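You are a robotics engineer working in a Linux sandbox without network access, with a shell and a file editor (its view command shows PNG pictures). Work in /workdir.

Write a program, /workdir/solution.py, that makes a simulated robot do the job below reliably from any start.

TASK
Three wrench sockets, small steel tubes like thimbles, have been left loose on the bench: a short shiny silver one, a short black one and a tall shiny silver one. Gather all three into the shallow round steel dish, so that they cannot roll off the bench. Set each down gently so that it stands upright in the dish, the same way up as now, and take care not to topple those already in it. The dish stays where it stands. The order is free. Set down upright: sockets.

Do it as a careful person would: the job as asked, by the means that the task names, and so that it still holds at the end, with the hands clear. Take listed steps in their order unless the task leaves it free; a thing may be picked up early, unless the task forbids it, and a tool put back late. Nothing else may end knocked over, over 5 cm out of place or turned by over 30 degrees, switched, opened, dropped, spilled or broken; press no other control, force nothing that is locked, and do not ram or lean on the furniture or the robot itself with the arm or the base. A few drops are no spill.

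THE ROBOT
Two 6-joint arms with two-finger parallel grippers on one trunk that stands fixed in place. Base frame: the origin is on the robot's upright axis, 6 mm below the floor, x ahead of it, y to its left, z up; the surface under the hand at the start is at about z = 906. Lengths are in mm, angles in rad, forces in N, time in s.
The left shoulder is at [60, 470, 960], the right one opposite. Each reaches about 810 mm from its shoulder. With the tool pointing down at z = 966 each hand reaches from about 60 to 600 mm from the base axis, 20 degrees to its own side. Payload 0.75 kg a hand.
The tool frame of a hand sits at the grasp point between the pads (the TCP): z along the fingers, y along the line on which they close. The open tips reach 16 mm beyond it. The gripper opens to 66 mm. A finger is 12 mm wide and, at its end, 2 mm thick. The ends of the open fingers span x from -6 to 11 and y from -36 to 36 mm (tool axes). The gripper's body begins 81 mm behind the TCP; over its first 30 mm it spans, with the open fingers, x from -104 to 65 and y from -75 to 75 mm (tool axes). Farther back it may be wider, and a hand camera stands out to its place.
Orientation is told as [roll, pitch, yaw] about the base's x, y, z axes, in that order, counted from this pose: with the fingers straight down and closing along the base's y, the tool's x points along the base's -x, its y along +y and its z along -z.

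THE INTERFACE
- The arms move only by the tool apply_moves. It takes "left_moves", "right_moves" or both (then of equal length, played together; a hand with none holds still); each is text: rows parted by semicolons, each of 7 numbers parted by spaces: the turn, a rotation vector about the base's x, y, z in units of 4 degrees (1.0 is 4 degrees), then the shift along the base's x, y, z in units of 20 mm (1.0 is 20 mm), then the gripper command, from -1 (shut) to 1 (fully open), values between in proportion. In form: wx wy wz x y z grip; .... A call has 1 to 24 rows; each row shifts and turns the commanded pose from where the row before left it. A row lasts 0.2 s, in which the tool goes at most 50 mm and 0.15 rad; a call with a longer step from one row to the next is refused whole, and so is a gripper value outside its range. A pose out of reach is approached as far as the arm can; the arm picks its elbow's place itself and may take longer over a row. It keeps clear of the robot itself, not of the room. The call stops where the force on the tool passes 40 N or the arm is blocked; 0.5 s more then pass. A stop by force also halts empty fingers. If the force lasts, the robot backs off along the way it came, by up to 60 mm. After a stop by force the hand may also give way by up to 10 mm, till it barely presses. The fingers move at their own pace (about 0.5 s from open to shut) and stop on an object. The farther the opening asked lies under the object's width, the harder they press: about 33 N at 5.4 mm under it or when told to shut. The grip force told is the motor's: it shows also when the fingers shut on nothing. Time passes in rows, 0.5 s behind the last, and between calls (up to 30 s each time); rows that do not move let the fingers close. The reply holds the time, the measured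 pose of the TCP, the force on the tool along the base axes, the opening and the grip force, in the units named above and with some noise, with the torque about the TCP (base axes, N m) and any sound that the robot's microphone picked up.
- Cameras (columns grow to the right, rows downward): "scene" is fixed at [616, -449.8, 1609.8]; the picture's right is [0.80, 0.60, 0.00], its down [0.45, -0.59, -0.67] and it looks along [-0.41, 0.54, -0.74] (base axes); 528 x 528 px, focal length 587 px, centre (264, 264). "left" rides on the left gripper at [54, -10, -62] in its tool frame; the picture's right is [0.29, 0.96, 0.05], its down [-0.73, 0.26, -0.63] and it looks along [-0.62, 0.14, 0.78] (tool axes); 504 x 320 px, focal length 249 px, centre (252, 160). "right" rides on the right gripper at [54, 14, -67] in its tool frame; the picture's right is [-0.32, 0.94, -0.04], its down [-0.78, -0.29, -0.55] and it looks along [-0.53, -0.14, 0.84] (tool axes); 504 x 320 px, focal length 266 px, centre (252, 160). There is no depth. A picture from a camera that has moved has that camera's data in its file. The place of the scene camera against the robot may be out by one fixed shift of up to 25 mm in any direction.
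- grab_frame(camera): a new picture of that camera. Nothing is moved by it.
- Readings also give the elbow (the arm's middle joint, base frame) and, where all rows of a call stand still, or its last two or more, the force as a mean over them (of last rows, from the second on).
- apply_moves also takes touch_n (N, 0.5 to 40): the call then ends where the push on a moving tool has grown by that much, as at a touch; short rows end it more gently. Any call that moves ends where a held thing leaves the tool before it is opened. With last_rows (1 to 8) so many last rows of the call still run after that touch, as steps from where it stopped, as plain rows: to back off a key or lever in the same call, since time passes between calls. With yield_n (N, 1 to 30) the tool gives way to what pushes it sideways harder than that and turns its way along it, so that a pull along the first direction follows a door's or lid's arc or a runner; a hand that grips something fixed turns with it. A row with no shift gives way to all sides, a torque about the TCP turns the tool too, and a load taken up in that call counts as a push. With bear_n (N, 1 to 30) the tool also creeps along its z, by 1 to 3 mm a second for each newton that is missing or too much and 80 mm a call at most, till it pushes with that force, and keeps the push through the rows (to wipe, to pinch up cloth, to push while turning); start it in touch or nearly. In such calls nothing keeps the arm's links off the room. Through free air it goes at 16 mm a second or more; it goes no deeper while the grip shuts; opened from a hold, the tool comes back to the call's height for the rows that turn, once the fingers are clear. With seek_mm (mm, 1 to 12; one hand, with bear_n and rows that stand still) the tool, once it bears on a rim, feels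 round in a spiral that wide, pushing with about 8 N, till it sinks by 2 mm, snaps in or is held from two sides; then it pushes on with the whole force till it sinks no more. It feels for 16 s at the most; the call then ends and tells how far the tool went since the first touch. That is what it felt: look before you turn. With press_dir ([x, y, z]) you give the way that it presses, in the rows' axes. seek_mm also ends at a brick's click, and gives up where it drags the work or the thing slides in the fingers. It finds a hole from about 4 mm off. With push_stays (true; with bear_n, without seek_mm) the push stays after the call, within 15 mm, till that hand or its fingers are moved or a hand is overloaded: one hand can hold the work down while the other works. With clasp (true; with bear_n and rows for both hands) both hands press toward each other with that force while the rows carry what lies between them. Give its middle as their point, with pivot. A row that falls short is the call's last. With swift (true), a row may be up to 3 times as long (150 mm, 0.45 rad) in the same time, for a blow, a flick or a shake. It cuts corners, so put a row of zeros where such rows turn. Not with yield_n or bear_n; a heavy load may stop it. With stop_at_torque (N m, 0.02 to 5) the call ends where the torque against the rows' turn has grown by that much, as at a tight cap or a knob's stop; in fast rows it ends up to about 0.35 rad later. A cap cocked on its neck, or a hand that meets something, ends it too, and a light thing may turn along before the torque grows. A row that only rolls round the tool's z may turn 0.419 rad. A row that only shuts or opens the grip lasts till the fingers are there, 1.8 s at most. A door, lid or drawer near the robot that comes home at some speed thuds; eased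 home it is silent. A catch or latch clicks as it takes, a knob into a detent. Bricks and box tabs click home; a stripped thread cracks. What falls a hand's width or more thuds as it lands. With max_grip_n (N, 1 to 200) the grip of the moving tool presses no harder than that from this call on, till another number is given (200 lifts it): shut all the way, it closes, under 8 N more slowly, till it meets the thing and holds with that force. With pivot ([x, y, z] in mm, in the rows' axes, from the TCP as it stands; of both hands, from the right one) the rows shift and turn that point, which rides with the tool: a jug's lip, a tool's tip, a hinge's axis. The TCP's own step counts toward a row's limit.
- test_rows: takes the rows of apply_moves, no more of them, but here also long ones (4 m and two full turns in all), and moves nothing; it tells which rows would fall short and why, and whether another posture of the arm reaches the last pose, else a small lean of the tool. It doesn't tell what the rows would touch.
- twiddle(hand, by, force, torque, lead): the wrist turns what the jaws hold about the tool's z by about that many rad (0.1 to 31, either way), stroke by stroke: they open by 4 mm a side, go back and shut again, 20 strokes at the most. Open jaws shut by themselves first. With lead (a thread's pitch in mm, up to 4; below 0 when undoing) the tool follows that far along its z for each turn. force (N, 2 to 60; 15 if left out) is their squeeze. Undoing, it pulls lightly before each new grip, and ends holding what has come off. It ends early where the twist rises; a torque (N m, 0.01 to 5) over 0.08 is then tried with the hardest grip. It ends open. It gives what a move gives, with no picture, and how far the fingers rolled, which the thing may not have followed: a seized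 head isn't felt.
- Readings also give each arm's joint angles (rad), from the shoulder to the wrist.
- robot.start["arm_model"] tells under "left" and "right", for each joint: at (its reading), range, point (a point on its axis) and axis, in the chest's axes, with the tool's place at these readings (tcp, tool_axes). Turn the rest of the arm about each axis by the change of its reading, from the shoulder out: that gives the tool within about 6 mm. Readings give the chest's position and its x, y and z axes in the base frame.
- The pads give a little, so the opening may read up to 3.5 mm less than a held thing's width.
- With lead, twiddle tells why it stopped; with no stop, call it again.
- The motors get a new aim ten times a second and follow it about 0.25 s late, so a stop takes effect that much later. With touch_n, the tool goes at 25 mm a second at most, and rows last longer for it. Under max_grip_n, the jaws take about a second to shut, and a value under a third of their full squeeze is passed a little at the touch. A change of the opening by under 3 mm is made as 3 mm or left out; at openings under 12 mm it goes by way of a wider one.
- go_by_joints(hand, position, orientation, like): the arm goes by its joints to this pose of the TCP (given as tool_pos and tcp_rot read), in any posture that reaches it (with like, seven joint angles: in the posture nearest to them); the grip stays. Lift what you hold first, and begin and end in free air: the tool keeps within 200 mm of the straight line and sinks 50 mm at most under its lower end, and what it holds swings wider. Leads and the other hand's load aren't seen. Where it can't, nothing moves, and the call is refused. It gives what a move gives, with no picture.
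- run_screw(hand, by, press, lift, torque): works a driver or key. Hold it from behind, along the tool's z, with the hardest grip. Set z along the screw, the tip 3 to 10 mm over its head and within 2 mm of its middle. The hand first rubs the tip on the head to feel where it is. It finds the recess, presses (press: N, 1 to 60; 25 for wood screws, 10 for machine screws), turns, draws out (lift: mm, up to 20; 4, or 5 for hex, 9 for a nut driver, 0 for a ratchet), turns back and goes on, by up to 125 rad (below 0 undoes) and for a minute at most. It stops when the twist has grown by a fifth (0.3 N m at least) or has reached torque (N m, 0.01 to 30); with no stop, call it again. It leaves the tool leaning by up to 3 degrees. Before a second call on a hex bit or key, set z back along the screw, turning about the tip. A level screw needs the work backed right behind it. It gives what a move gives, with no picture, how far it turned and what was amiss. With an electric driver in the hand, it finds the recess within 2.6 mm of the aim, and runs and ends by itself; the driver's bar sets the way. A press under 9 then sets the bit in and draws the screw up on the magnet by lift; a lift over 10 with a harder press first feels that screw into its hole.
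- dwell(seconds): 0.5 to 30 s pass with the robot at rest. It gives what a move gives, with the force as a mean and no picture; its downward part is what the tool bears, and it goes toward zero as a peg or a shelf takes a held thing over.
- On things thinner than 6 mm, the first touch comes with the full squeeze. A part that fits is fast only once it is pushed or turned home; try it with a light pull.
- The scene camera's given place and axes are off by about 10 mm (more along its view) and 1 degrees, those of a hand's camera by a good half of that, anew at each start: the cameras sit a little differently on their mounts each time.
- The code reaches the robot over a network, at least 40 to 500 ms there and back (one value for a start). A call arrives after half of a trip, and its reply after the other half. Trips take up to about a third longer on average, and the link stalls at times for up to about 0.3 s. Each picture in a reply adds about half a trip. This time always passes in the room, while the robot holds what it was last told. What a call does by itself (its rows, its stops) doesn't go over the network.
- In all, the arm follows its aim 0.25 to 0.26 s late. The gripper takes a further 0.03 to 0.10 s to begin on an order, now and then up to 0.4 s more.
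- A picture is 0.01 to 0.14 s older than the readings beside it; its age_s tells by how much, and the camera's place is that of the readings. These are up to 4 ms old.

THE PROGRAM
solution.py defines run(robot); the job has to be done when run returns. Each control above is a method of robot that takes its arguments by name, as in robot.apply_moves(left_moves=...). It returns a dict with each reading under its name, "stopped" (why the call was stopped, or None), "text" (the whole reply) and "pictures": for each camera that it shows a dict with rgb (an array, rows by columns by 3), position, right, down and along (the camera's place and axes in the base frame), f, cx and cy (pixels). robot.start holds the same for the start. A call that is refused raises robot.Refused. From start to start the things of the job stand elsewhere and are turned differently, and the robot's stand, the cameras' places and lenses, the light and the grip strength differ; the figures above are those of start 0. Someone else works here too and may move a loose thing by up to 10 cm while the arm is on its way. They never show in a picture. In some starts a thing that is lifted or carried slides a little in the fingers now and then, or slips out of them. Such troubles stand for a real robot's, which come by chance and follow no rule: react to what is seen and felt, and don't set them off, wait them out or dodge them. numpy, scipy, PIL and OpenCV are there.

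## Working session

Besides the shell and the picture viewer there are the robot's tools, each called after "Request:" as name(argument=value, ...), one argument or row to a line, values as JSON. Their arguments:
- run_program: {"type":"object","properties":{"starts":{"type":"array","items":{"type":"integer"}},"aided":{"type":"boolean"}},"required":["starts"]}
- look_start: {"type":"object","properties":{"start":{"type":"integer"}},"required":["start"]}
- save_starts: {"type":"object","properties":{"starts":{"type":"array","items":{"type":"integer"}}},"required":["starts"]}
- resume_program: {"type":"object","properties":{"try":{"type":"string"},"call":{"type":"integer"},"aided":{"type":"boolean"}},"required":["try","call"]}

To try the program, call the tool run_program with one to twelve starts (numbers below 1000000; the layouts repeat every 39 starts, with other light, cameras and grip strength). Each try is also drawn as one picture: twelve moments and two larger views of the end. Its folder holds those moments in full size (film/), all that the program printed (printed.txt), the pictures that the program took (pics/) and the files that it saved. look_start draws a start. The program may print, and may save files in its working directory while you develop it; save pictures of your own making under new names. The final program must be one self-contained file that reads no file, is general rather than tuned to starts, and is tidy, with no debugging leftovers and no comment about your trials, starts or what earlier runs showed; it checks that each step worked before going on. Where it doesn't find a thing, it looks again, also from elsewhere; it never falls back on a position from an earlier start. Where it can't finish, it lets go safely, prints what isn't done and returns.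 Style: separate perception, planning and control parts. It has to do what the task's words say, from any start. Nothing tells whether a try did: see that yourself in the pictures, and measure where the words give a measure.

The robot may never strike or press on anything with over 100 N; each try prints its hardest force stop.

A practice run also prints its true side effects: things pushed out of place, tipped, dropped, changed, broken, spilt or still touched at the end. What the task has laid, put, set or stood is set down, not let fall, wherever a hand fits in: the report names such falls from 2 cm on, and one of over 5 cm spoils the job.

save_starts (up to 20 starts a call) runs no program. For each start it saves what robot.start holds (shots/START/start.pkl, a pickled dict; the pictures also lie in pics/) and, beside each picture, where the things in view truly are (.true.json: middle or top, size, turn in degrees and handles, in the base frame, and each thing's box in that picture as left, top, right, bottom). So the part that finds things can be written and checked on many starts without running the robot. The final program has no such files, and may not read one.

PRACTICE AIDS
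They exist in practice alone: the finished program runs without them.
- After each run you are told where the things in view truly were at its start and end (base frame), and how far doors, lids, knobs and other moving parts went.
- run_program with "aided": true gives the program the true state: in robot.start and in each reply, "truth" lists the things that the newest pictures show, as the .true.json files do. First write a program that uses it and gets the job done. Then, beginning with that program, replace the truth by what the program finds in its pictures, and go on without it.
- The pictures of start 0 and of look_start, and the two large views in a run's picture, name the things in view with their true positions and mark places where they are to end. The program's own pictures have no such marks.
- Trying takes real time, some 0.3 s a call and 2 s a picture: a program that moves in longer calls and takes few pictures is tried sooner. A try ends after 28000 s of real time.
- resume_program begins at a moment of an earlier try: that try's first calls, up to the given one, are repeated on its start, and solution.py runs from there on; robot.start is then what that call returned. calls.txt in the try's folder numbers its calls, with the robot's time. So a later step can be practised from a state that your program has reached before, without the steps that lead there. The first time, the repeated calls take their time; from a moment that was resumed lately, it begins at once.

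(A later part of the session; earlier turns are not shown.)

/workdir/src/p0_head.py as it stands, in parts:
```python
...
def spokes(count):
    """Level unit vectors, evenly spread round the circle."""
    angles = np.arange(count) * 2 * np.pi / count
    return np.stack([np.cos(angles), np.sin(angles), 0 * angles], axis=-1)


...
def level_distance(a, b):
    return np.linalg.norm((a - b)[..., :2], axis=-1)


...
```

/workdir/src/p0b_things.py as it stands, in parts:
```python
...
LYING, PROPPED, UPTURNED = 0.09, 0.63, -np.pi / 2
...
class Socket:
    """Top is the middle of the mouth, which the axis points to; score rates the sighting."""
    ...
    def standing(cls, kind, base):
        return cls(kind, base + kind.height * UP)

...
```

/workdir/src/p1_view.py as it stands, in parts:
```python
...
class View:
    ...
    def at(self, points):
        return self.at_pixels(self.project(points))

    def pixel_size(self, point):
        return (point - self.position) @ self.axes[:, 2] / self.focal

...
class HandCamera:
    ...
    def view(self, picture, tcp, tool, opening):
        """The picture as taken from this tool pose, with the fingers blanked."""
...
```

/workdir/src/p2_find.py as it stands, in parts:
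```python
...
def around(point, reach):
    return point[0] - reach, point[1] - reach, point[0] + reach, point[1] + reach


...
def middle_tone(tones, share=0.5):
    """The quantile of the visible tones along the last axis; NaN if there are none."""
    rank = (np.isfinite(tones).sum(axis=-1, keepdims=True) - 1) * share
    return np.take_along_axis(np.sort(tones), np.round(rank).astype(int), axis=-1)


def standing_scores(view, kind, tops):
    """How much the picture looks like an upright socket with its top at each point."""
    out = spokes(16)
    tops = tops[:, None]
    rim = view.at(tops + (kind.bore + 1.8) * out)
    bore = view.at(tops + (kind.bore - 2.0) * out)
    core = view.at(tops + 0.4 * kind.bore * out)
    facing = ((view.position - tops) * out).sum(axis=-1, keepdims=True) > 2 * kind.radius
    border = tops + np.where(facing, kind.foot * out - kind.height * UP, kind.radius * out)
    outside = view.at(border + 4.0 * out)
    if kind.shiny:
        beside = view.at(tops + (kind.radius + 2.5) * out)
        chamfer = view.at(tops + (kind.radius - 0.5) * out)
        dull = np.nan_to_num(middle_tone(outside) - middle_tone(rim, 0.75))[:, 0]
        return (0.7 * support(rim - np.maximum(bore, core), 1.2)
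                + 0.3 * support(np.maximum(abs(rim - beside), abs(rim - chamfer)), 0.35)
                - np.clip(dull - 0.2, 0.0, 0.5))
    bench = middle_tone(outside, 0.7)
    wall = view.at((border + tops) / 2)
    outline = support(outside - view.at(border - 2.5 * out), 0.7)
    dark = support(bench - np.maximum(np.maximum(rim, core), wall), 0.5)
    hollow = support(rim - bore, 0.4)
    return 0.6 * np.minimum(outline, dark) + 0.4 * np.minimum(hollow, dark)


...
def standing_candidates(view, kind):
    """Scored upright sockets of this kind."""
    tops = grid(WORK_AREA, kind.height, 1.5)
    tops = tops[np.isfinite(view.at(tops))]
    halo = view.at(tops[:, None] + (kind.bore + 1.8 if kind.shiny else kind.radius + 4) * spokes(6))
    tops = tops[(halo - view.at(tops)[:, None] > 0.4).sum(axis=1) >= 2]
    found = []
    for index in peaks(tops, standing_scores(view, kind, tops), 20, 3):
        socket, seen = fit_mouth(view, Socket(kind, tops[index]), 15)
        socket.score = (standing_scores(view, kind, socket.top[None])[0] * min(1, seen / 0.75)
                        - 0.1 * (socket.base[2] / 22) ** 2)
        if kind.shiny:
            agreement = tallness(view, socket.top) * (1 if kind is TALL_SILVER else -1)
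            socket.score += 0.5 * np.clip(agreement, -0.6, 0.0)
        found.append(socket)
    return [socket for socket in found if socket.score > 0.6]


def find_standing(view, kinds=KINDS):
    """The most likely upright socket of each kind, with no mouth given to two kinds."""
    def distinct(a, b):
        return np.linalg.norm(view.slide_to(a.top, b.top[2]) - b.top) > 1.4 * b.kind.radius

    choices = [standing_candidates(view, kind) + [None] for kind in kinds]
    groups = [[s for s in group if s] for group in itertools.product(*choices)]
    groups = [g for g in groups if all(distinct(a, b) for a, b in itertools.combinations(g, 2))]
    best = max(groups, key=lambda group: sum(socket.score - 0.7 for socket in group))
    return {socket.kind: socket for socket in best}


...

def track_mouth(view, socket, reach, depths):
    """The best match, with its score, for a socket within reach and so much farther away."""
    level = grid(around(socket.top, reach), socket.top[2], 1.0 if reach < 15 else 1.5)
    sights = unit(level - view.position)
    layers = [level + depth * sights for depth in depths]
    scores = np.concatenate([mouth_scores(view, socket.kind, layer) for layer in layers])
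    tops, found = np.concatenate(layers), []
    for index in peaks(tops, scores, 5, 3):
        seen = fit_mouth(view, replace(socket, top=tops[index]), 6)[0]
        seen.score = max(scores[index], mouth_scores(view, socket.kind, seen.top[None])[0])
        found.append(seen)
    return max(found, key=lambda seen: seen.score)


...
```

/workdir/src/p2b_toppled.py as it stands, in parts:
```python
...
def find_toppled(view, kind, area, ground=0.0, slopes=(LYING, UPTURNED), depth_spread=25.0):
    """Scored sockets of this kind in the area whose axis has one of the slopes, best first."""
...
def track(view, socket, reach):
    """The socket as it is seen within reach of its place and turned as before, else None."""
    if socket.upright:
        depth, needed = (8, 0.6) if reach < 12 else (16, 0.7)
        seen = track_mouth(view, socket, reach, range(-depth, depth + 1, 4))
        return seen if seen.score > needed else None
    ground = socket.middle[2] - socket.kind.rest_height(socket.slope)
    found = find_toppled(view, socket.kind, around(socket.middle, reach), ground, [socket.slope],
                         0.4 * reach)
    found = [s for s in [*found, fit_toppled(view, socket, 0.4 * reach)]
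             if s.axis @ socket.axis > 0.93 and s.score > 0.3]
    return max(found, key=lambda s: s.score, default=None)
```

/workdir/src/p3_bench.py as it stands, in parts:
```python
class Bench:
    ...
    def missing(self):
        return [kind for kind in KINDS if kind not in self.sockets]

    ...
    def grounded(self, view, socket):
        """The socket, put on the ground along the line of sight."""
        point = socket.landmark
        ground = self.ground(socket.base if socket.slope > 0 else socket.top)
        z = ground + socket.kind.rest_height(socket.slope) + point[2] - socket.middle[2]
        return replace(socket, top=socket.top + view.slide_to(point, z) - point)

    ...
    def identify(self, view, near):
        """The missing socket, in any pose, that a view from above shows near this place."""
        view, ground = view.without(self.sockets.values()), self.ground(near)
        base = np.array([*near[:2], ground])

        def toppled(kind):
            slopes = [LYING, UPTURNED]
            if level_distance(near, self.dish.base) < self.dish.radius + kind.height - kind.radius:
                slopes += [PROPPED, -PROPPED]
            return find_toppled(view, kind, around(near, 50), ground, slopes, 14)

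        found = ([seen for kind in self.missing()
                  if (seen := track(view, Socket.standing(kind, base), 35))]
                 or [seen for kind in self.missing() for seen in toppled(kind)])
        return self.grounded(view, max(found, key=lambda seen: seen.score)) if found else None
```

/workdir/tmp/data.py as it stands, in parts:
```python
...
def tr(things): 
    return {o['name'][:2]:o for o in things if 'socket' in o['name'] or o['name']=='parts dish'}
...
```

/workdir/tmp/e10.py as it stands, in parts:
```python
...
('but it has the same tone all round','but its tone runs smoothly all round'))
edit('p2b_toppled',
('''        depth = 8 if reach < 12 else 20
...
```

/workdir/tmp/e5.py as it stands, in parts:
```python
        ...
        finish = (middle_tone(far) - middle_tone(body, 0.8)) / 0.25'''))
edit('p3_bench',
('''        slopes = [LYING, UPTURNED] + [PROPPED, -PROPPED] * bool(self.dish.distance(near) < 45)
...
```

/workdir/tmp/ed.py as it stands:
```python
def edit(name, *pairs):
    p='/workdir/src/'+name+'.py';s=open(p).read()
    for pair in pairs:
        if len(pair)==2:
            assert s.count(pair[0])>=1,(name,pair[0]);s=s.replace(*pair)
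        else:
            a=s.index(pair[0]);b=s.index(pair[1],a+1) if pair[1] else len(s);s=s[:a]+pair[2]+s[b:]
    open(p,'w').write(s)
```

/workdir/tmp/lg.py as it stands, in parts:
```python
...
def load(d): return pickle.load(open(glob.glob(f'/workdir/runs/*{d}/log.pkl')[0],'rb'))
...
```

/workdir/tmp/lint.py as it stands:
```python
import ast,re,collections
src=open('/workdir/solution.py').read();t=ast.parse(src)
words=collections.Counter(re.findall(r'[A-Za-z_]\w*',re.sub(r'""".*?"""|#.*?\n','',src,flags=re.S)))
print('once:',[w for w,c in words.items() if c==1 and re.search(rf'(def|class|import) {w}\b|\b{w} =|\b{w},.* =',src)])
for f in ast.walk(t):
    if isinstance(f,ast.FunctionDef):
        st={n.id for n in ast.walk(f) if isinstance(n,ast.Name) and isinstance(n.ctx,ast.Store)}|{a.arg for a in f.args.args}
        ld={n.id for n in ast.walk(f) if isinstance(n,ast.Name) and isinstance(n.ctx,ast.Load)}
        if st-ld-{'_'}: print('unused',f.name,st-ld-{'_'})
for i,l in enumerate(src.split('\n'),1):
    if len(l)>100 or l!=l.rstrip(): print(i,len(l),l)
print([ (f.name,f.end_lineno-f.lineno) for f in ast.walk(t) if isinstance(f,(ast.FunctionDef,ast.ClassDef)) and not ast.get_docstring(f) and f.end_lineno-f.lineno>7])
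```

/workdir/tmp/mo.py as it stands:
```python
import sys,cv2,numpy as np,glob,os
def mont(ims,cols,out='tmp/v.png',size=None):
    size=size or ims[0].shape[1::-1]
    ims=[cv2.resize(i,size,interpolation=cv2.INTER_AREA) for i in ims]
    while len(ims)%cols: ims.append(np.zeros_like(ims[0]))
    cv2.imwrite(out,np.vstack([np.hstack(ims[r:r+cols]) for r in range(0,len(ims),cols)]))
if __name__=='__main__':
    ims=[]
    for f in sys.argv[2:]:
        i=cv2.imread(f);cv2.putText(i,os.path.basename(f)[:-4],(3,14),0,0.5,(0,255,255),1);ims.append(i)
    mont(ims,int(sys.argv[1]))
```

```bash
cd /workdir/tmp && python3 - <<'EOF'
from ed import edit
edit('p2_find',
('''def track_mouth(view''','''def looks_shiny(view, socket):
    """Whether an upright socket's rim is about as bright as the ground around it, or brighter."""
    rim, ground = (view.at(socket.top + radius * spokes(24))
                   for radius in (socket.kind.bore + 1.4, socket.kind.radius + 8))
    return (middle_tone(rim, 0.8) - middle_tone(ground, 0.7))[0] > -0.15


def track_mouth(view'''),
('''    bore = view.at(tops + (kind.bore - 2.0) * out)
''','''    bore = view.at(tops + (kind.bore - np.maximum(1.5 * view.pixel_size(tops), 2)[..., None]) * out)
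'''),
('if socket.score > 0.6]','if socket.score > 0.64]'),
('sum(socket.score - 0.7 for','sum(socket.score - 0.55 for'))
edit('p2b_toppled',
('''        return seen if seen.score > needed else None
''','''        fits = seen.score > needed and abs(seen.top[2] - socket.top[2]) < depth + 16
        return seen if fits else None
'''))
edit('p3_bench',
('''        def toppled(kind):''',None,'''        found = [track(view, Socket.standing(kind, base), 35) for kind in self.missing()]
        if any(found):
            return self.grounded(view, max(
                filter(None, found), key=lambda s: (looks_shiny(view, s) == s.kind.shiny, s.score)))
        found = []
        for kind in self.missing():
            slopes = [LYING, UPTURNED]
            if level_distance(near, self.dish.base) < self.dish.radius + kind.height - kind.radius:
                slopes += [PROPPED, -PROPPED]
            found += find_toppled(view, kind, around(near, 50), ground, slopes, 14)
        return self.grounded(view, max(found, key=lambda s: s.score)) if found else None
'''),('''ground])

        found = [track''','''ground])
        found = [track'''))
EOF
OMP_NUM_THREADS=1 python3 evs.py; python3 - <<'EOF'
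from data import *
ims=[]
for i,k in ((508,'22'),(436,'21'),(436,'24')):
    st=pickle.load(open(f'/workdir/shots/{i}/start.pkl','rb'));T=tr(json.load(open(f'/workdir/shots/{i}/pics/000_scene.true.json'))['things']);b=T[k]['box'];x,y=(b[0]+b[2])//2,(b[1]+b[3])//2
    ims.append(cv2.resize(st['pictures']['scene']['rgb'][y-35:y+35,x-35:x+35,::-1],(350,350),interpolation=cv2.INTER_NEAREST))
mont(ims,3,'v.png')
EOF
```

```text
509 px1.48 hidden [] {'21': ('21', 0.94), '22': ('22', 0.99), '24': ('24', 0.99)} [64.5  0.9] {}
21 on 21 [0.85 0.87 0.89 0.92 0.95 0.98 1.   1.   1.  ]
21 on 22 [0.   0.   0.   0.   0.   0.   0.   0.67 0.85]
21 on 24 [0.   0.   0.   0.   0.67 0.75 0.82 0.89 0.94]
21 on x [0.   0.   0.   0.   0.   0.   0.61 0.66 0.7 ]
22 on 21 [0. 0. 0. 0. 0. 0. 0. 0. 0.]
22 on 22 [0.68 0.75 0.79 0.89 0.95 0.98 0.99 1.   1.  ]
22 on 24 [0. 0. 0. 0. 0. 0. 0. 0. 0.]
22 on x [0. 0. 0. 0. 0. 0. 0. 0. 0.]
24 on 21 [0.   0.   0.   0.   0.   0.   0.   0.38 0.7 ]
24 on 22 [0.   0.   0.   0.   0.   0.   0.   0.   0.65]
24 on 24 [0.83 0.85 0.88 0.94 0.96 0.99 1.   1.   1.  ]
24 on x [0. 0. 0. 0. 0. 0. 0. 0. 0.]
px [1.03 1.25 1.38 1.56 1.97 2.3 ]
```

View /workdir/tmp/v.png

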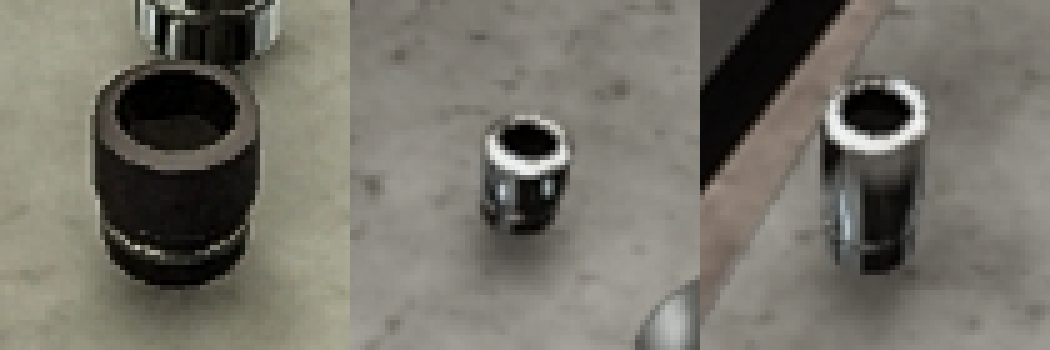

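```bash
cd /workdir && cat build.sh && wc -l src/p*.py && ./build.sh dev && cd tmp && python3 lint.py
```

```text
#!/bin/sh
cd /workdir
if [ "$1" = dev ]; then cat $(LC_ALL=C ls src/p*.py) src/z_dev.py > solution.py; else cat $(LC_ALL=C ls src/p*.py) > solution.py; fi
python3 -c "import ast;exec(compile(open('solution.py').read(),'s','exec'))" && wc -l solution.py
   75 src/p0_head.py
  147 src/p0b_things.py
  157 src/p1_view.py
  223 src/p2_find.py
  136 src/p2b_toppled.py
   92 src/p3_bench.py
  466 src/p4_plan.py
  243 src/p5_arm.py
  316 src/p6_job.py
 1855 total
1900 solution.py
once: ['numpy', '__getitem__', 'pickle', '__getattr__', 'builtins']
1898 207         print(len(getattr(self.survey.robot, "log", [])), t.socket.kind.name[:5], t.hand[0], t.socket.middle[:2].round(), f(t.pick), f(t.place), "UP" if t.result.upright else "lay" if t.opening else "nudge")
[('_Recorder', 19), ('__init__', 10), ('__init__', 13), ('__init__', 10), ('__init__', 11), ('__getattr__', 13), ('call', 11)]
```

```bash
cd /workdir && cat src/p1*.py src/p2*.py src/p3*.py | head -c 29000
```

```text
# -------------------------------------------------------------------------- perception

def camera_pose(picture):
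    axes = np.stack([picture[name] for name in ("right", "down", "along")], axis=1)
    return np.array(picture["position"], float), axes


class View:
    """A picture, as log brightness, with the pose of its camera."""

    def __init__(self, picture, position, axes):
        self.position, self.axes = position, axes
        self.focal = picture["f"]
        self.middle = np.array([picture["cx"], picture["cy"]]) - 0.5
        grey = np.asarray(picture["rgb"], np.float32).mean(axis=2)
        self.tone = np.log(cv2.GaussianBlur(grey, (0, 0), 0.6) + 12.0)

    def project(self, points):
        local = (points - self.position) @ self.axes
        return self.focal * local[..., :2] / np.maximum(local[..., 2:], 1.0) + self.middle

    def at_pixels(self, pixels):
        """The tone at these pixels; NaN outside the picture and where it is hidden."""
        count = pixels.size // 2
        flat = np.zeros((count // 512 + 1, 512, 2), np.float32)
        flat.reshape(-1, 2)[:count] = pixels.reshape(-1, 2)
        tones = cv2.remap(self.tone, flat, None, cv2.INTER_LINEAR, borderValue=np.nan)
        return tones.ravel()[:count].reshape(pixels.shape[:-1])

    def at(self, points):
        return self.at_pixels(self.project(points))

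    def pixel_size(self, point):
        return (point - self.position) @ self.axes[:, 2] / self.focal

    def slide_to(self, point, z):
        """The point at height z on the line of sight through the given one."""
        ray = point - self.position
        return self.position + ray * (z - self.position[2]) / ray[2]

    def hide(self, corners, margin):
        """Blank what the convex body with these corners covers."""
        hull = cv2.convexHull(np.round(self.project(corners)).astype(np.int32))
        mask = np.zeros(self.tone.shape, np.uint8)
        cv2.fillConvexPoly(mask, hull, 1)
        cv2.polylines(mask, [hull], True, 1, 2 * margin)
        self.tone = np.where(mask, np.float32(np.nan), self.tone)

    def without(self, things, margin=3):
        view = copy.copy(self)
        for thing in things:
            view.hide(thing.hull(), margin)
        return view

    def edges(self, points, tangents):
        """Pixels and pixel normals of an outline given by points and tangents."""
        pixels = self.project(points)
        along = unit(self.project(points + 0.1 * tangents) - pixels)
        return pixels, np.stack([-along[..., 1], along[..., 0]], axis=-1)


def fit_outline(view, outline, guess, spread, reaches, polarity=1.0, contrast=0.12):
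    """Adjust parameters until outline(parameters) -> (pixels, normals) lies on edges.

    Polarity is +1 where the tone rises along the normal, -1 where it falls and 0 for
    either. Spread is how far each parameter is expected to be off, and reaches are the
    search widths in pixels, pass by pass. Gives the parameters and, for each outline
    point, 1 if it lies on an edge, 0 if not and NaN if it is hidden.
    """
    guess, spread = np.array(guess, float), np.array(spread, float)
    polarity = np.reshape(polarity, (-1, 1))
    scaled = np.zeros(len(guess))
    for reach in reaches:
        pixels, normals = outline(guess + scaled * spread)
        offsets = np.arange(-reach, reach + 0.01, 0.25)
        lines = pixels[:, None] + offsets[:, None] * normals[:, None]
        rise = (np.exp(view.at_pixels(lines + normals[:, None]) / 2)
                - np.exp(view.at_pixels(lines - normals[:, None]) / 2)) / 5
        rise = np.where(polarity == 0, np.abs(rise), polarity * rise)
        visible = np.isfinite(rise[:, len(offsets) // 2])
        rise = np.nan_to_num(rise) * (1 - 0.4 * (offsets / reach) ** 2)
        wanted = offsets[rise.argmax(axis=1)]
        found = rise.max(axis=1) > contrast
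        slopes = np.stack([((outline(guess + (scaled + 0.01 * e) * spread)[0] - pixels)
                            * normals).sum(axis=1) / 0.01 for e in np.eye(len(guess))], axis=1)
        step = np.zeros(len(guess))
        for tolerance in np.geomspace(reach, max(reach / 5, 0.6), 4):
            weighted = slopes.T * found / (1 + ((wanted - slopes @ step) / tolerance) ** 2)
            step = np.linalg.solve(weighted @ slopes + np.eye(len(guess)),
                                   weighted @ wanted - scaled)
        scaled += step
    on_edge = found & (np.abs(wanted - slopes @ step) < 1.5)
    return guess + scaled * spread, np.where(visible, on_edge, np.nan)


def finger_outline(opening):
    """Points and tangents of the fingers' outline as a hand camera sees it (tool frame)."""
    low, high, inner, outer = finger_section(opening, 16)
    low_back, high_back, inner_back, outer_back = finger_section(opening, -20)
    lines = [((high_back, outer_back, -20), (high, outer, 16), 14),
             ((high, inner, 16), (low, inner, 16), 8),
             ((low, inner, 16), (low_back, inner_back, -20), 14)]
    points, tangents = [], []
    for side, (start, end, count) in itertools.product((-1, 1), lines):
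        start, end = np.array([start, end]) * [1, side, 1]
        points.append(start + np.linspace(0.12, 0.88, count)[:, None] * (end - start))
        tangents.append(np.tile(side * unit(end - start), (count, 1)))
    return np.concatenate(points), np.concatenate(tangents)


class HandCamera:
    """A hand's camera, with its pose on the tool measured from the fingers that it sees."""

    def __init__(self, picture, tcp, tool):
        position, axes = camera_pose(picture)
        self.told_position, self.told_axes = (position - tcp) @ tool, tool.T @ axes
        self.position, self.axes, self.quality = self.told_position, self.told_axes, 0.0

    def calibrate(self, picture, opening):
        """Fit the open fingers' outline to the picture; the best fit so far is kept."""
        view = View(picture, self.told_position, self.told_axes)
        points, tangents = finger_outline(opening)

        def outline(error):
            view.position = self.told_position + self.told_axes @ error[:3]
            view.axes = self.told_axes @ Rotation.from_rotvec(error[3:]).as_matrix()
            return view.edges(points, tangents)

        normals = outline(np.zeros(6))[1]
        shifts = np.mgrid[-15:15.1:1.5, -15:15.1:1.5, -27:27.1:3].reshape(3, -1).T
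        pixels = view.project(points - (shifts @ self.told_axes.T)[:, None])
        rise = view.at_pixels(pixels + 4 * normals) - view.at_pixels(pixels - 4 * normals)
        best = shifts[np.clip(np.nan_to_num(rise), -0.6, 0.6).mean(axis=1).argmax()]
        error, on_edge = fit_outline(view, outline, [*best, 0, 0, 0],
                                     [4, 4, 6, 0.006, 0.006, 0.008], (9, 6, 3, 3))
        quality = np.nan_to_num(on_edge).mean()
        if quality > self.quality:
            outline(error)
            self.position, self.axes, self.quality = view.position, view.axes, quality

    def read_tool_pose(self, picture):
        """The tool's pose as the motors read it when the picture was taken."""
        position, axes = camera_pose(picture)
        tool = axes @ self.told_axes.T
        return position - tool @ self.told_position, tool

    def view(self, picture, tcp, tool, opening):
        """The picture as taken from this tool pose, with the fingers blanked."""
        view = View(picture, tcp + tool @ self.position, tool @ self.axes)
        for side in (-1, 1):
            corners = [(x, side * y, z) for z in (16, -55)
                       for x in finger_section(opening, z)[:2]
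                       for y in finger_section(opening, z)[2:]]
            view.hide(tcp + np.array(corners) @ tool.T, margin=2)
        return view


def grid(area, z, cell):
    """Points at height z that cover the area (x_low, y_low, x_high, y_high)."""
    xy = np.mgrid[area[0]:area[2]:cell, area[1]:area[3]:cell].reshape(2, -1).T
    return np.column_stack([xy, np.full(len(xy), z)])


def around(point, reach):
    return point[0] - reach, point[1] - reach, point[0] + reach, point[1] + reach


def peaks(points, scores, apart, count):
    """Indices of the best scoring points that lie apart from each other."""
    order, chosen = np.argsort(-scores), []
    while len(order) and len(chosen) < count:
        chosen.append(order[0])
        order = order[np.linalg.norm(points[order] - points[order[0]], axis=1) > apart]
    return chosen


def support(contrast, full, hidden=0.35):
    """Mean over the last axis of how far each contrast reaches the full one."""
    return np.nan_to_num(np.clip(contrast / full, -0.5, 1.0), nan=hidden).mean(axis=-1)


def middle_tone(tones, share=0.5):
    """The quantile of the visible tones along the last axis; NaN if there are none."""
    rank = (np.isfinite(tones).sum(axis=-1, keepdims=True) - 1) * share
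    return np.take_along_axis(np.sort(tones), np.round(rank).astype(int), axis=-1)


def standing_scores(view, kind, tops):
    """How much the picture looks like an upright socket with its top at each point."""
    out = spokes(16)
    tops = tops[:, None]
    rim = view.at(tops + (kind.bore + 1.8) * out)
    bore = view.at(tops + (kind.bore - np.maximum(1.5 * view.pixel_size(tops), 2)[..., None]) * out)
    core = view.at(tops + 0.4 * kind.bore * out)
    facing = ((view.position - tops) * out).sum(axis=-1, keepdims=True) > 2 * kind.radius
    border = tops + np.where(facing, kind.foot * out - kind.height * UP, kind.radius * out)
    outside = view.at(border + 4.0 * out)
    if kind.shiny:
        beside = view.at(tops + (kind.radius + 2.5) * out)
        chamfer = view.at(tops + (kind.radius - 0.5) * out)
        dull = np.nan_to_num(middle_tone(outside) - middle_tone(rim, 0.75))[:, 0]
        return (0.7 * support(rim - np.maximum(bore, core), 1.2)
                + 0.3 * support(np.maximum(abs(rim - beside), abs(rim - chamfer)), 0.35)
                - np.clip(dull - 0.2, 0.0, 0.5))
    bench = middle_tone(outside, 0.7)
    wall = view.at((border + tops) / 2)
    outline = support(outside - view.at(border - 2.5 * out), 0.7)
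    dark = support(bench - np.maximum(np.maximum(rim, core), wall), 0.5)
    hollow = support(rim - bore, 0.4)
    return 0.6 * np.minimum(outline, dark) + 0.4 * np.minimum(hollow, dark)


def fit_mouth(view, socket, depth_spread):
    """Refine where a socket's top is from the edge of its bore."""
    kind = socket.kind
    out = turn_to(socket.axis).apply(spokes(56))
    tangents = np.cross(socket.axis, out)
    sight = unit(socket.top - view.position)
    steps = np.stack([out[0], tangents[0], sight])
    reach = float(np.clip(2.0 / view.pixel_size(socket.top), 1.5, 6.0))
    shift, on_edge = fit_outline(
        view, lambda s: view.edges(socket.top + s @ steps + kind.bore * out, tangents),
        [0, 0, 0], [3, 3, depth_spread], (reach, 0.6 * reach + 0.5, 2),
        contrast=0.25 if kind.shiny else 0.05)
    return replace(socket, top=socket.top + shift @ steps), np.nan_to_num(on_edge).mean()


def tallness(view, top):
    """Above 0 if a socket's wall goes on below a short one's foot, below 0 if it ends there."""
    toward = unit((view.position - top) * [1, 1, 0])
    across = np.cross(UP, toward)
    depths = np.linspace(SHORT_SILVER.height + 9, TALL_SILVER.height - 3, 8)
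    front = top + 12 * toward - depths[:, None, None] * UP
    if unit(view.position - top)[2] > 0.96:
        return 0.0
    wall = view.at(front + np.linspace(-9, 9, 7)[:, None] * across)
    left, right = (middle_tone(view.at(front + side * np.array([[22], [25], [28]]) * across))
                   for side in (-1, 1))
    busy = np.fmin(abs(wall - left), abs(wall - right)).ravel()
    steps = abs(np.diff(wall, axis=1)).ravel()
    return float(support(busy, 0.8, 0.55) + support(steps, 0.3, 0.55) - 1.1)


def standing_candidates(view, kind):
    """Scored upright sockets of this kind."""
    tops = grid(WORK_AREA, kind.height, 1.5)
    tops = tops[np.isfinite(view.at(tops))]
    halo = view.at(tops[:, None] + (kind.bore + 1.8 if kind.shiny else kind.radius + 4) * spokes(6))
    tops = tops[(halo - view.at(tops)[:, None] > 0.4).sum(axis=1) >= 2]
    found = []
    for index in peaks(tops, standing_scores(view, kind, tops), 20, 3):
        socket, seen = fit_mouth(view, Socket(kind, tops[index]), 15)
        socket.score = (standing_scores(view, kind, socket.top[None])[0] * min(1, seen / 0.75)
                        - 0.1 * (socket.base[2] / 22) ** 2)
        if kind.shiny:
            agreement = tallness(view, socket.top) * (1 if kind is TALL_SILVER else -1)
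            socket.score += 0.5 * np.clip(agreement, -0.6, 0.0)
        found.append(socket)
    return [socket for socket in found if socket.score > 0.64]


def find_standing(view, kinds=KINDS):
    """The most likely upright socket of each kind, with no mouth given to two kinds."""
    def distinct(a, b):
        return np.linalg.norm(view.slide_to(a.top, b.top[2]) - b.top) > 1.4 * b.kind.radius

    choices = [standing_candidates(view, kind) + [None] for kind in kinds]
    groups = [[s for s in group if s] for group in itertools.product(*choices)]
    groups = [g for g in groups if all(distinct(a, b) for a, b in itertools.combinations(g, 2))]
    best = max(groups, key=lambda group: sum(socket.score - 0.55 for socket in group))
    return {socket.kind: socket for socket in best}


def mouth_scores(view, kind, tops):
    """How much a view from above looks like a socket's mouth at each point.

    A shiny rim stands out from the bore. A black one may be no brighter than the bore's
    floor, but its tone runs smoothly all round.
    """
    def ring(radius):
        return view.at(tops[:, None] + radius * spokes(24))

    bore, rim = ring(kind.bore - 1.4), ring(kind.bore + 1.4)
    outline = abs(ring(kind.radius + 1.4) - ring(kind.radius - 1.4))
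    if kind.shiny:
        return 0.7 * support(rim - bore, 0.8) + 0.3 * support(outline, 0.3)
    hollow = rim - np.fmin(bore, ring(kind.bore - 0.6))
    return (0.5 * support(hollow - 0.02, 0.12) + 0.14 * support(middle_tone(hollow, 0.7), 0.6, 0)
            + 0.64 * support(outline - 0.02, 0.2)
            - 0.7 * support(abs(rim - np.roll(rim, 1, axis=1)), 0.15, hidden=0.1))


def looks_shiny(view, socket):
    """Whether an upright socket's rim is about as bright as the ground around it, or brighter."""
    rim, ground = (view.at(socket.top + radius * spokes(24))
                   for radius in (socket.kind.bore + 1.4, socket.kind.radius + 8))
    return (middle_tone(rim, 0.8) - middle_tone(ground, 0.7))[0] > -0.15


def track_mouth(view, socket, reach, depths):
    """The best match, with its score, for a socket within reach and so much farther away."""
    level = grid(around(socket.top, reach), socket.top[2], 1.0 if reach < 15 else 1.5)
    sights = unit(level - view.position)
    layers = [level + depth * sights for depth in depths]
    scores = np.concatenate([mouth_scores(view, socket.kind, layer) for layer in layers])
    tops, found = np.concatenate(layers), []
    for index in peaks(tops, scores, 5, 3):
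        seen = fit_mouth(view, replace(socket, top=tops[index]), 6)[0]
        seen.score = max(scores[index], mouth_scores(view, socket.kind, seen.top[None])[0])
        found.append(seen)
    return max(found, key=lambda seen: seen.score)


def track_load(view, socket):
    """A held socket as it sits in the fingers: much as before, unless it has clearly slid."""
    if unit(view.position - socket.top) @ socket.axis < 0.7:
        return socket
    still = track_mouth(view, socket, 3, [0])
    slid = track_mouth(view, socket, 10, range(0, 37, 4))
    seen = slid if slid.score > still.score + 0.14 else still
    return seen if seen.score > 0.5 else socket


def dish_outline(view, dish, count):
    """Pixels and normals of the floor's edge, then of the rim."""
    out = spokes(count)
    points = np.concatenate([dish.floor + dish.radius * out, dish.rim + dish.rim_radius * out])
    return view.edges(points, np.tile(np.cross(UP, out), (2, 1)))


def fit_dish(view, dish, slack=5.0, rim_slack=0.05):
    """Refine the place and size of the dish; its score is the share of its edges seen."""
    count = 72

    def moved(change):
        return Dish(dish.base + [change[0], change[1], 0], dish.radius + change[2])

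    def outline(change):
        pixels, normals = dish_outline(view, moved(change), count)
        pixels[count:] += change[3:5] + change[5] * normals[count:]
        return pixels, normals

    pixel = view.pixel_size(dish.floor)
    reach = max(slack / pixel, 3.0)
    overhead = unit(view.position - dish.floor)[2] > 0.9
    change, on_edge = fit_outline(
        view, outline, np.zeros(6), [slack, slack, 2.5, *[rim_slack / pixel] * 3],
        (reach, 0.6 * reach, 3, 2), np.repeat([-1.0 * overhead, 0.0], count), contrast=0.08)
    return replace(moved(change), score=support(on_edge, 1.0, hidden=0.4))


def find_dish(view, area=WORK_AREA):
    """The best pair of round edges in the area that can be floor and rim, else None."""
    out = spokes(20)
    bases = grid(area, 0.0, 4.0)
    bases = bases[np.isfinite(view.at(bases[:, None] + 50 * spokes(4))).sum(axis=1) >= 2]
    found = []
    for radius in (53.0, 57.0, 61.0):
        dish = Dish(bases[:, None], radius)
        scores = 0
        for middle, size in ((dish.floor, dish.radius), (dish.rim, dish.rim_radius)):
            step = view.at(middle + (size - 3) * out) - view.at(middle + (size + 3) * out)
            scores = scores + support(abs(step), 0.25)
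        floor = view.at(dish.floor + 0.45 * radius * out[::2])
        scores = scores - support(abs(floor - np.roll(floor, 3, axis=1)), 0.5)
        found += [fit_dish(view, Dish(bases[i], radius), rim_slack=0.5)
                  for i in peaks(bases, scores, 10, 3)]
    return max((d for d in found if d.score > 0.55), key=lambda d: d.score, default=None)


def find_clutter(view, dish, sockets):
    """Whatever else breaks the plain look of the bench behind its front edge."""
    view = view.without([dish, *sockets], margin=10)
    cells = grid((330, -520, 800, 520), 0.0, 6.0)
    cells = cells[level_distance(cells, dish.base) > dish.rim_radius + 30]
    tones = view.at(cells[:, None] + np.concatenate([4 * spokes(5), 8 * spokes(11)]))
    contrast = (middle_tone(tones, 0.85) - middle_tone(tones, 0.15))[:, 0]
    return Clutter(cells[contrast > 0.5])


def silhouette(view, kind, middles, axes):
    """Pixels and outward normals of the outline that a socket has in each of these poses.

    The outline is an arc at either end and the two stepped flanks. Complex numbers hold
    places in the plane of the axis (real part) and the camera.
    """
    sight = view.position - middles
    side = unit(np.cross(axes, sight))
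    frames = np.stack(np.broadcast_arrays(axes, np.cross(side, axes), side), axis=1)
    eyes = (frames[:, :2] @ sight[..., None])[..., 0] @ [1, 1j]
    corners = np.array([share * kind.height + way * radius for way in (1j, -1j) for share, radius
                        in ((0.5, kind.radius), (-0.04, kind.radius), (-0.5, kind.foot))])
    bearings = np.angle(1 - corners / eyes[:, None])
    ends = np.repeat(corners[np.stack([bearings.argmin(1), bearings.argmax(1)], 1)], 8, axis=1)
    arc = np.tile(np.linspace(-1.1, 1.1, 8), 2)
    caps = np.stack([ends.real, ends.imag * np.cos(arc), ends.imag * np.sin(arc)], axis=-1)
    flanks = np.array([(share * kind.height, 0, way * (kind.radius if share > 0 else kind.foot))
                       for share in (0.42, 0.29, 0.16, 0.03, -0.16, -0.25, -0.34, -0.43)
                       for way in (1, -1)])
    tangents = np.array([(0, -np.sin(a), np.cos(a)) for a in arc] + [(1, 0, 0)] * 16)
    points = middles[:, None] + np.concatenate([caps @ frames, flanks @ frames], axis=1)
    pixels, normals = view.edges(points, tangents @ frames)
    normals *= np.sign(((pixels - view.project(middles)[:, None]) * normals).sum(2, keepdims=True))
    end_on = eyes.imag < 0.35 * abs(eyes.real)
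    pixels[end_on, 16:], normals[end_on, 16:] = pixels[end_on, :16], normals[end_on, :16]
    return pixels, normals


def toppled_scores(view, kind, middles, axes, grain):
    """How much the picture looks like a socket in each pose, to within about grain mm.

    A black one is darker than all around it, except where its upturned foot catches the light.
    """
    pixels, normals = silhouette(view, kind, middles, axes)
    step = normals * np.maximum(grain / view.pixel_size(middles), 1.0)[:, None, None]
    deep, inner, outer, far = (view.at_pixels(pixels + n * step) for n in (-2.2, -1, 1.2, 3.2))
    centres = view.project(middles)[:, None]
    body = np.hstack([view.at_pixels(centres + share * (pixels - centres)) for share in (0.3, 0.8)])
    if kind.shiny:
        edge = np.maximum(abs(inner - outer), 0.5 * abs(deep - outer)) - abs(outer - far)
        shade = np.clip(middle_tone(body, 0.08), middle_tone(far) - 0.9, middle_tone(far) - 0.3)
        finish = (middle_tone(body, 0.92) - shade) / 0.7
    elif np.all(axes[..., 2] < -0.99):
        foot = view.at(middles[:, None] + kind.height / 2 * UP + 0.6 * kind.foot * spokes(12))
        edge = abs(2 * outer - inner - deep) - abs(inner - deep) - 0.6 * abs(outer - far)
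        finish = np.minimum((middle_tone(far) - middle_tone(foot)) / 0.2,
                            1.5 - (middle_tone(foot, 0.9) - middle_tone(foot, 0.1)) / 0.3)
    else:
        edge = outer - np.maximum(inner, deep) - 0.5 * abs(outer - far)
        finish = (middle_tone(far) - middle_tone(body, 0.8)) / 0.3
    return support(np.tanh(edge / 0.35), 1.0, 0.3) * support(finish, 1.0, 0.0).clip(0)


def credit(view, socket):
    """What to add to a match's score for the finer signs of a socket.

    It has an edge all round. A shiny flank also shows streaks of light from end to end and,
    near the foot, a matte groove across them.
    """
    kind = socket.kind
    pixels, normals = silhouette(view, kind, socket.middle[None], socket.axis)
    offsets = np.linspace(-2.5, 2.5, 5)[:, None, None] * max(1 / view.pixel_size(socket.middle), 1)
    closed = support(np.ptp(view.at_pixels(pixels + offsets * normals), axis=0), 0.3, 0.5)
    if socket.upturned or not kind.shiny:
        return closed - 1
    side = unit(np.cross(socket.axis, view.position - socket.middle))
    angles = np.linspace(-1, 1, 11)[:, None]
    arc = kind.foot * (np.cos(angles) * np.cross(side, socket.axis) + np.sin(angles) * side)

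    def flank(heights):
        return view.at(socket.base + heights[:, None, None] * socket.axis + arc)

    streaks = support(abs(np.diff(flank(np.linspace(0.1, 0.9, 9) * kind.height))).ravel(), 0.3)
    below, ring, above = (flank(0.228 * kind.height + np.linspace(-1.8, 1.8, 7) + offset)
                          for offset in (-2.2, 0, 2.2))
    groove = support(abs(2 * ring - below - above) - abs(below - above), 0.5, 0.1).max()
    return closed - 1 + min(streaks - 0.5, 0) + 0.4 * np.clip(groove - 0.1, 0, 0.4)


def direction(heading, slope):
    return np.stack(np.broadcast_arrays(np.cos(heading) * np.cos(slope),
                                        np.sin(heading) * np.cos(slope), np.sin(slope)), axis=-1)


def fit_toppled(view, socket, depth_spread):
    """The best match, with its score, close to this pose of a toppled socket."""
    kind, middle, slope = socket.kind, socket.middle, socket.slope
    heading = np.arctan2(socket.axis[1], socket.axis[0])
    propped = not socket.lying and not socket.upturned
    ways = np.array([[1, 0, 0], [0, 1, 0], 3 * unit(middle - view.position)])
    trials = np.array(list(itertools.product(*[(0, -1, 1)] * 4, (0, -1, 1) if propped else (0,))))
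    for step in (2, 2, 1.5, 1.5, 1, 1, 0.6, 0.6, 0.3, 0.3):
        middles = middle + step * trials[:, :3] @ ways
        headings = heading + step * trials[:, 3] * 2 / kind.height
        slopes = np.minimum(slope + step * trials[:, 4] * 0.03, 1.1)
        scores = (toppled_scores(view, kind, middles, direction(headings, slopes),
                                 max(0.7 * step, 0.55))
                  - 0.05 * ((middles[:, 2] - socket.middle[2]) / depth_spread) ** 2)
        best = scores.argmax()
        middle, heading, slope = middles[best], headings[best], slopes[best]
    seen = Socket.centred(kind, middle, direction(heading, slope))
    return replace(seen, score=scores[best] + credit(view, seen) - 0.06 * (not seen.lying))


def find_toppled(view, kind, area, ground=0.0, slopes=(LYING, UPTURNED), depth_spread=25.0):
    """Scored sockets of this kind in the area whose axis has one of the slopes, best first."""
    found = []
    for slope in slopes:
        middles = grid(area, ground + kind.rest_height(slope), 3.0)
        tones = view.at(middles[:, None] + np.concatenate([r * spokes(7) for r in (4, 13, 28)]))
        middles = middles[((middle_tone(tones, 0.9) - middle_tone(tones, 0.1))[:, 0] > 0.4)
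                          & np.isfinite(view.at(middles))]
        axes = direction(np.radians([0] if slope < -1.5 else np.arange(0, 360, 15)), slope)
        scores = np.array([toppled_scores(view, kind, middles, axis, 2.0) for axis in axes])
        for index in peaks(middles, scores.max(axis=0), 5, 5):
            for axis in np.roll(axes, -scores[:, index].argmax(), axis=0)[::6]:
                guess = Socket.centred(kind, middles[index], axis)
                found.append(fit_toppled(view, guess, depth_spread))
    return sorted((s for s in found if s.score > 0.3), key=lambda socket: -socket.score)


def track(view, socket, reach):
    """The socket as it is seen within reach of its place and turned as before, else None."""
    if socket.upright:
        depth, needed = (8, 0.6) if reach < 12 else (16, 0.7)
        seen = track_mouth(view, socket, reach, range(-depth, depth + 1, 4))
        fits = seen.score > needed and abs(seen.top[2] - socket.top[2]) < depth + 16
        return seen if fits else None
    ground = socket.middle[2] - socket.kind.rest_height(socket.slope)
    found = find_toppled(view, socket.kind, around(socket.middle, reach), ground, [socket.slope],
                         0.4 * reach)
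    found = [s for s in [*found, fit_toppled(view, socket, 0.4 * reach)]
             if s.axis @ socket.axis > 0.93 and s.score > 0.3]
    return max(found, key=lambda s: s.score, default=None)


class Bench:
    """What is known of the things on the bench. A socket that is lost or held is absent."""

    def __init__(self):
        self.dish = None
        self.clutter = None
        self.sockets = {}
        self.last_seen = {}

    def ground(self, point):
        return self.dish.floor[2] if self.dish.covers(point) else 0.0

    def others(self, kind):
        return [socket for socket in self.sockets.values() if socket.kind is not kind]

    def gathered(self):
        return [socket for socket in self.sockets.values() if self.dish.bears(socket)]

    def loose(self):
        """The sockets that stand on the open bench."""
        return [s for s in self.sockets.values() if s.upright and not self.dish.covers(s.top)]

    def astray(self):
        """The sockets that have toppled or lean on the dish's wall."""
        fine = [socket.kind for socket in self.gathered() + self.loose()]
        return [socket for socket in self.sockets.values() if socket.kind not in fine]

    def missing(self):
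        return [kind for kind in KINDS if kind not in self.sockets]

    def waiting(self):
        done = [socket.kind for socket in self.gathered()]
        return [kind for kind in KINDS if kind not in done]

    def lose(self, socket):
        self.sockets.pop(socket.kind, None)
        self.last_seen[socket.kind] = socket.middle

    def set_dish(self, dish):
        """Take a better measure of the dish; what stands in it goes along."""
        for socket in self.gathered():
            self.sockets[socket.kind] = replace(socket, top=socket.top + dish.base - self.dish.base)
        self.dish = dish

    def grounded(self, view, socket):
        """The socket, put on the ground along the line of sight."""
        point = socket.landmark
        ground = self.ground(socket.base if socket.slope > 0 else socket.top)
        z = ground + socket.kind.rest_height(socket.slope) + point[2] - socket.middle[2]
        return replace(socket, top=socket.top + view.slide_to(point, z) - point)

    def note(self, view, but=None):
        """Follow the sockets that stand on the open bench; tells whether one has been moved."""
        view = view.without(self.gathered() + self.astray(), margin=6)
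        moved = False
        for kind, seen in find_standing(view, [s.kind for s in self.loose()]).items():
            seen = self.grounded(view, seen)
            taken = any(level_distance(seen.top, other.top) < 28 for other in self.others(kind))
            away = level_distance(seen.top, self.sockets[kind].top)
            if kind is not but and 28 < away < 140 and not taken and not self.dish.covers(seen.top):
             
```

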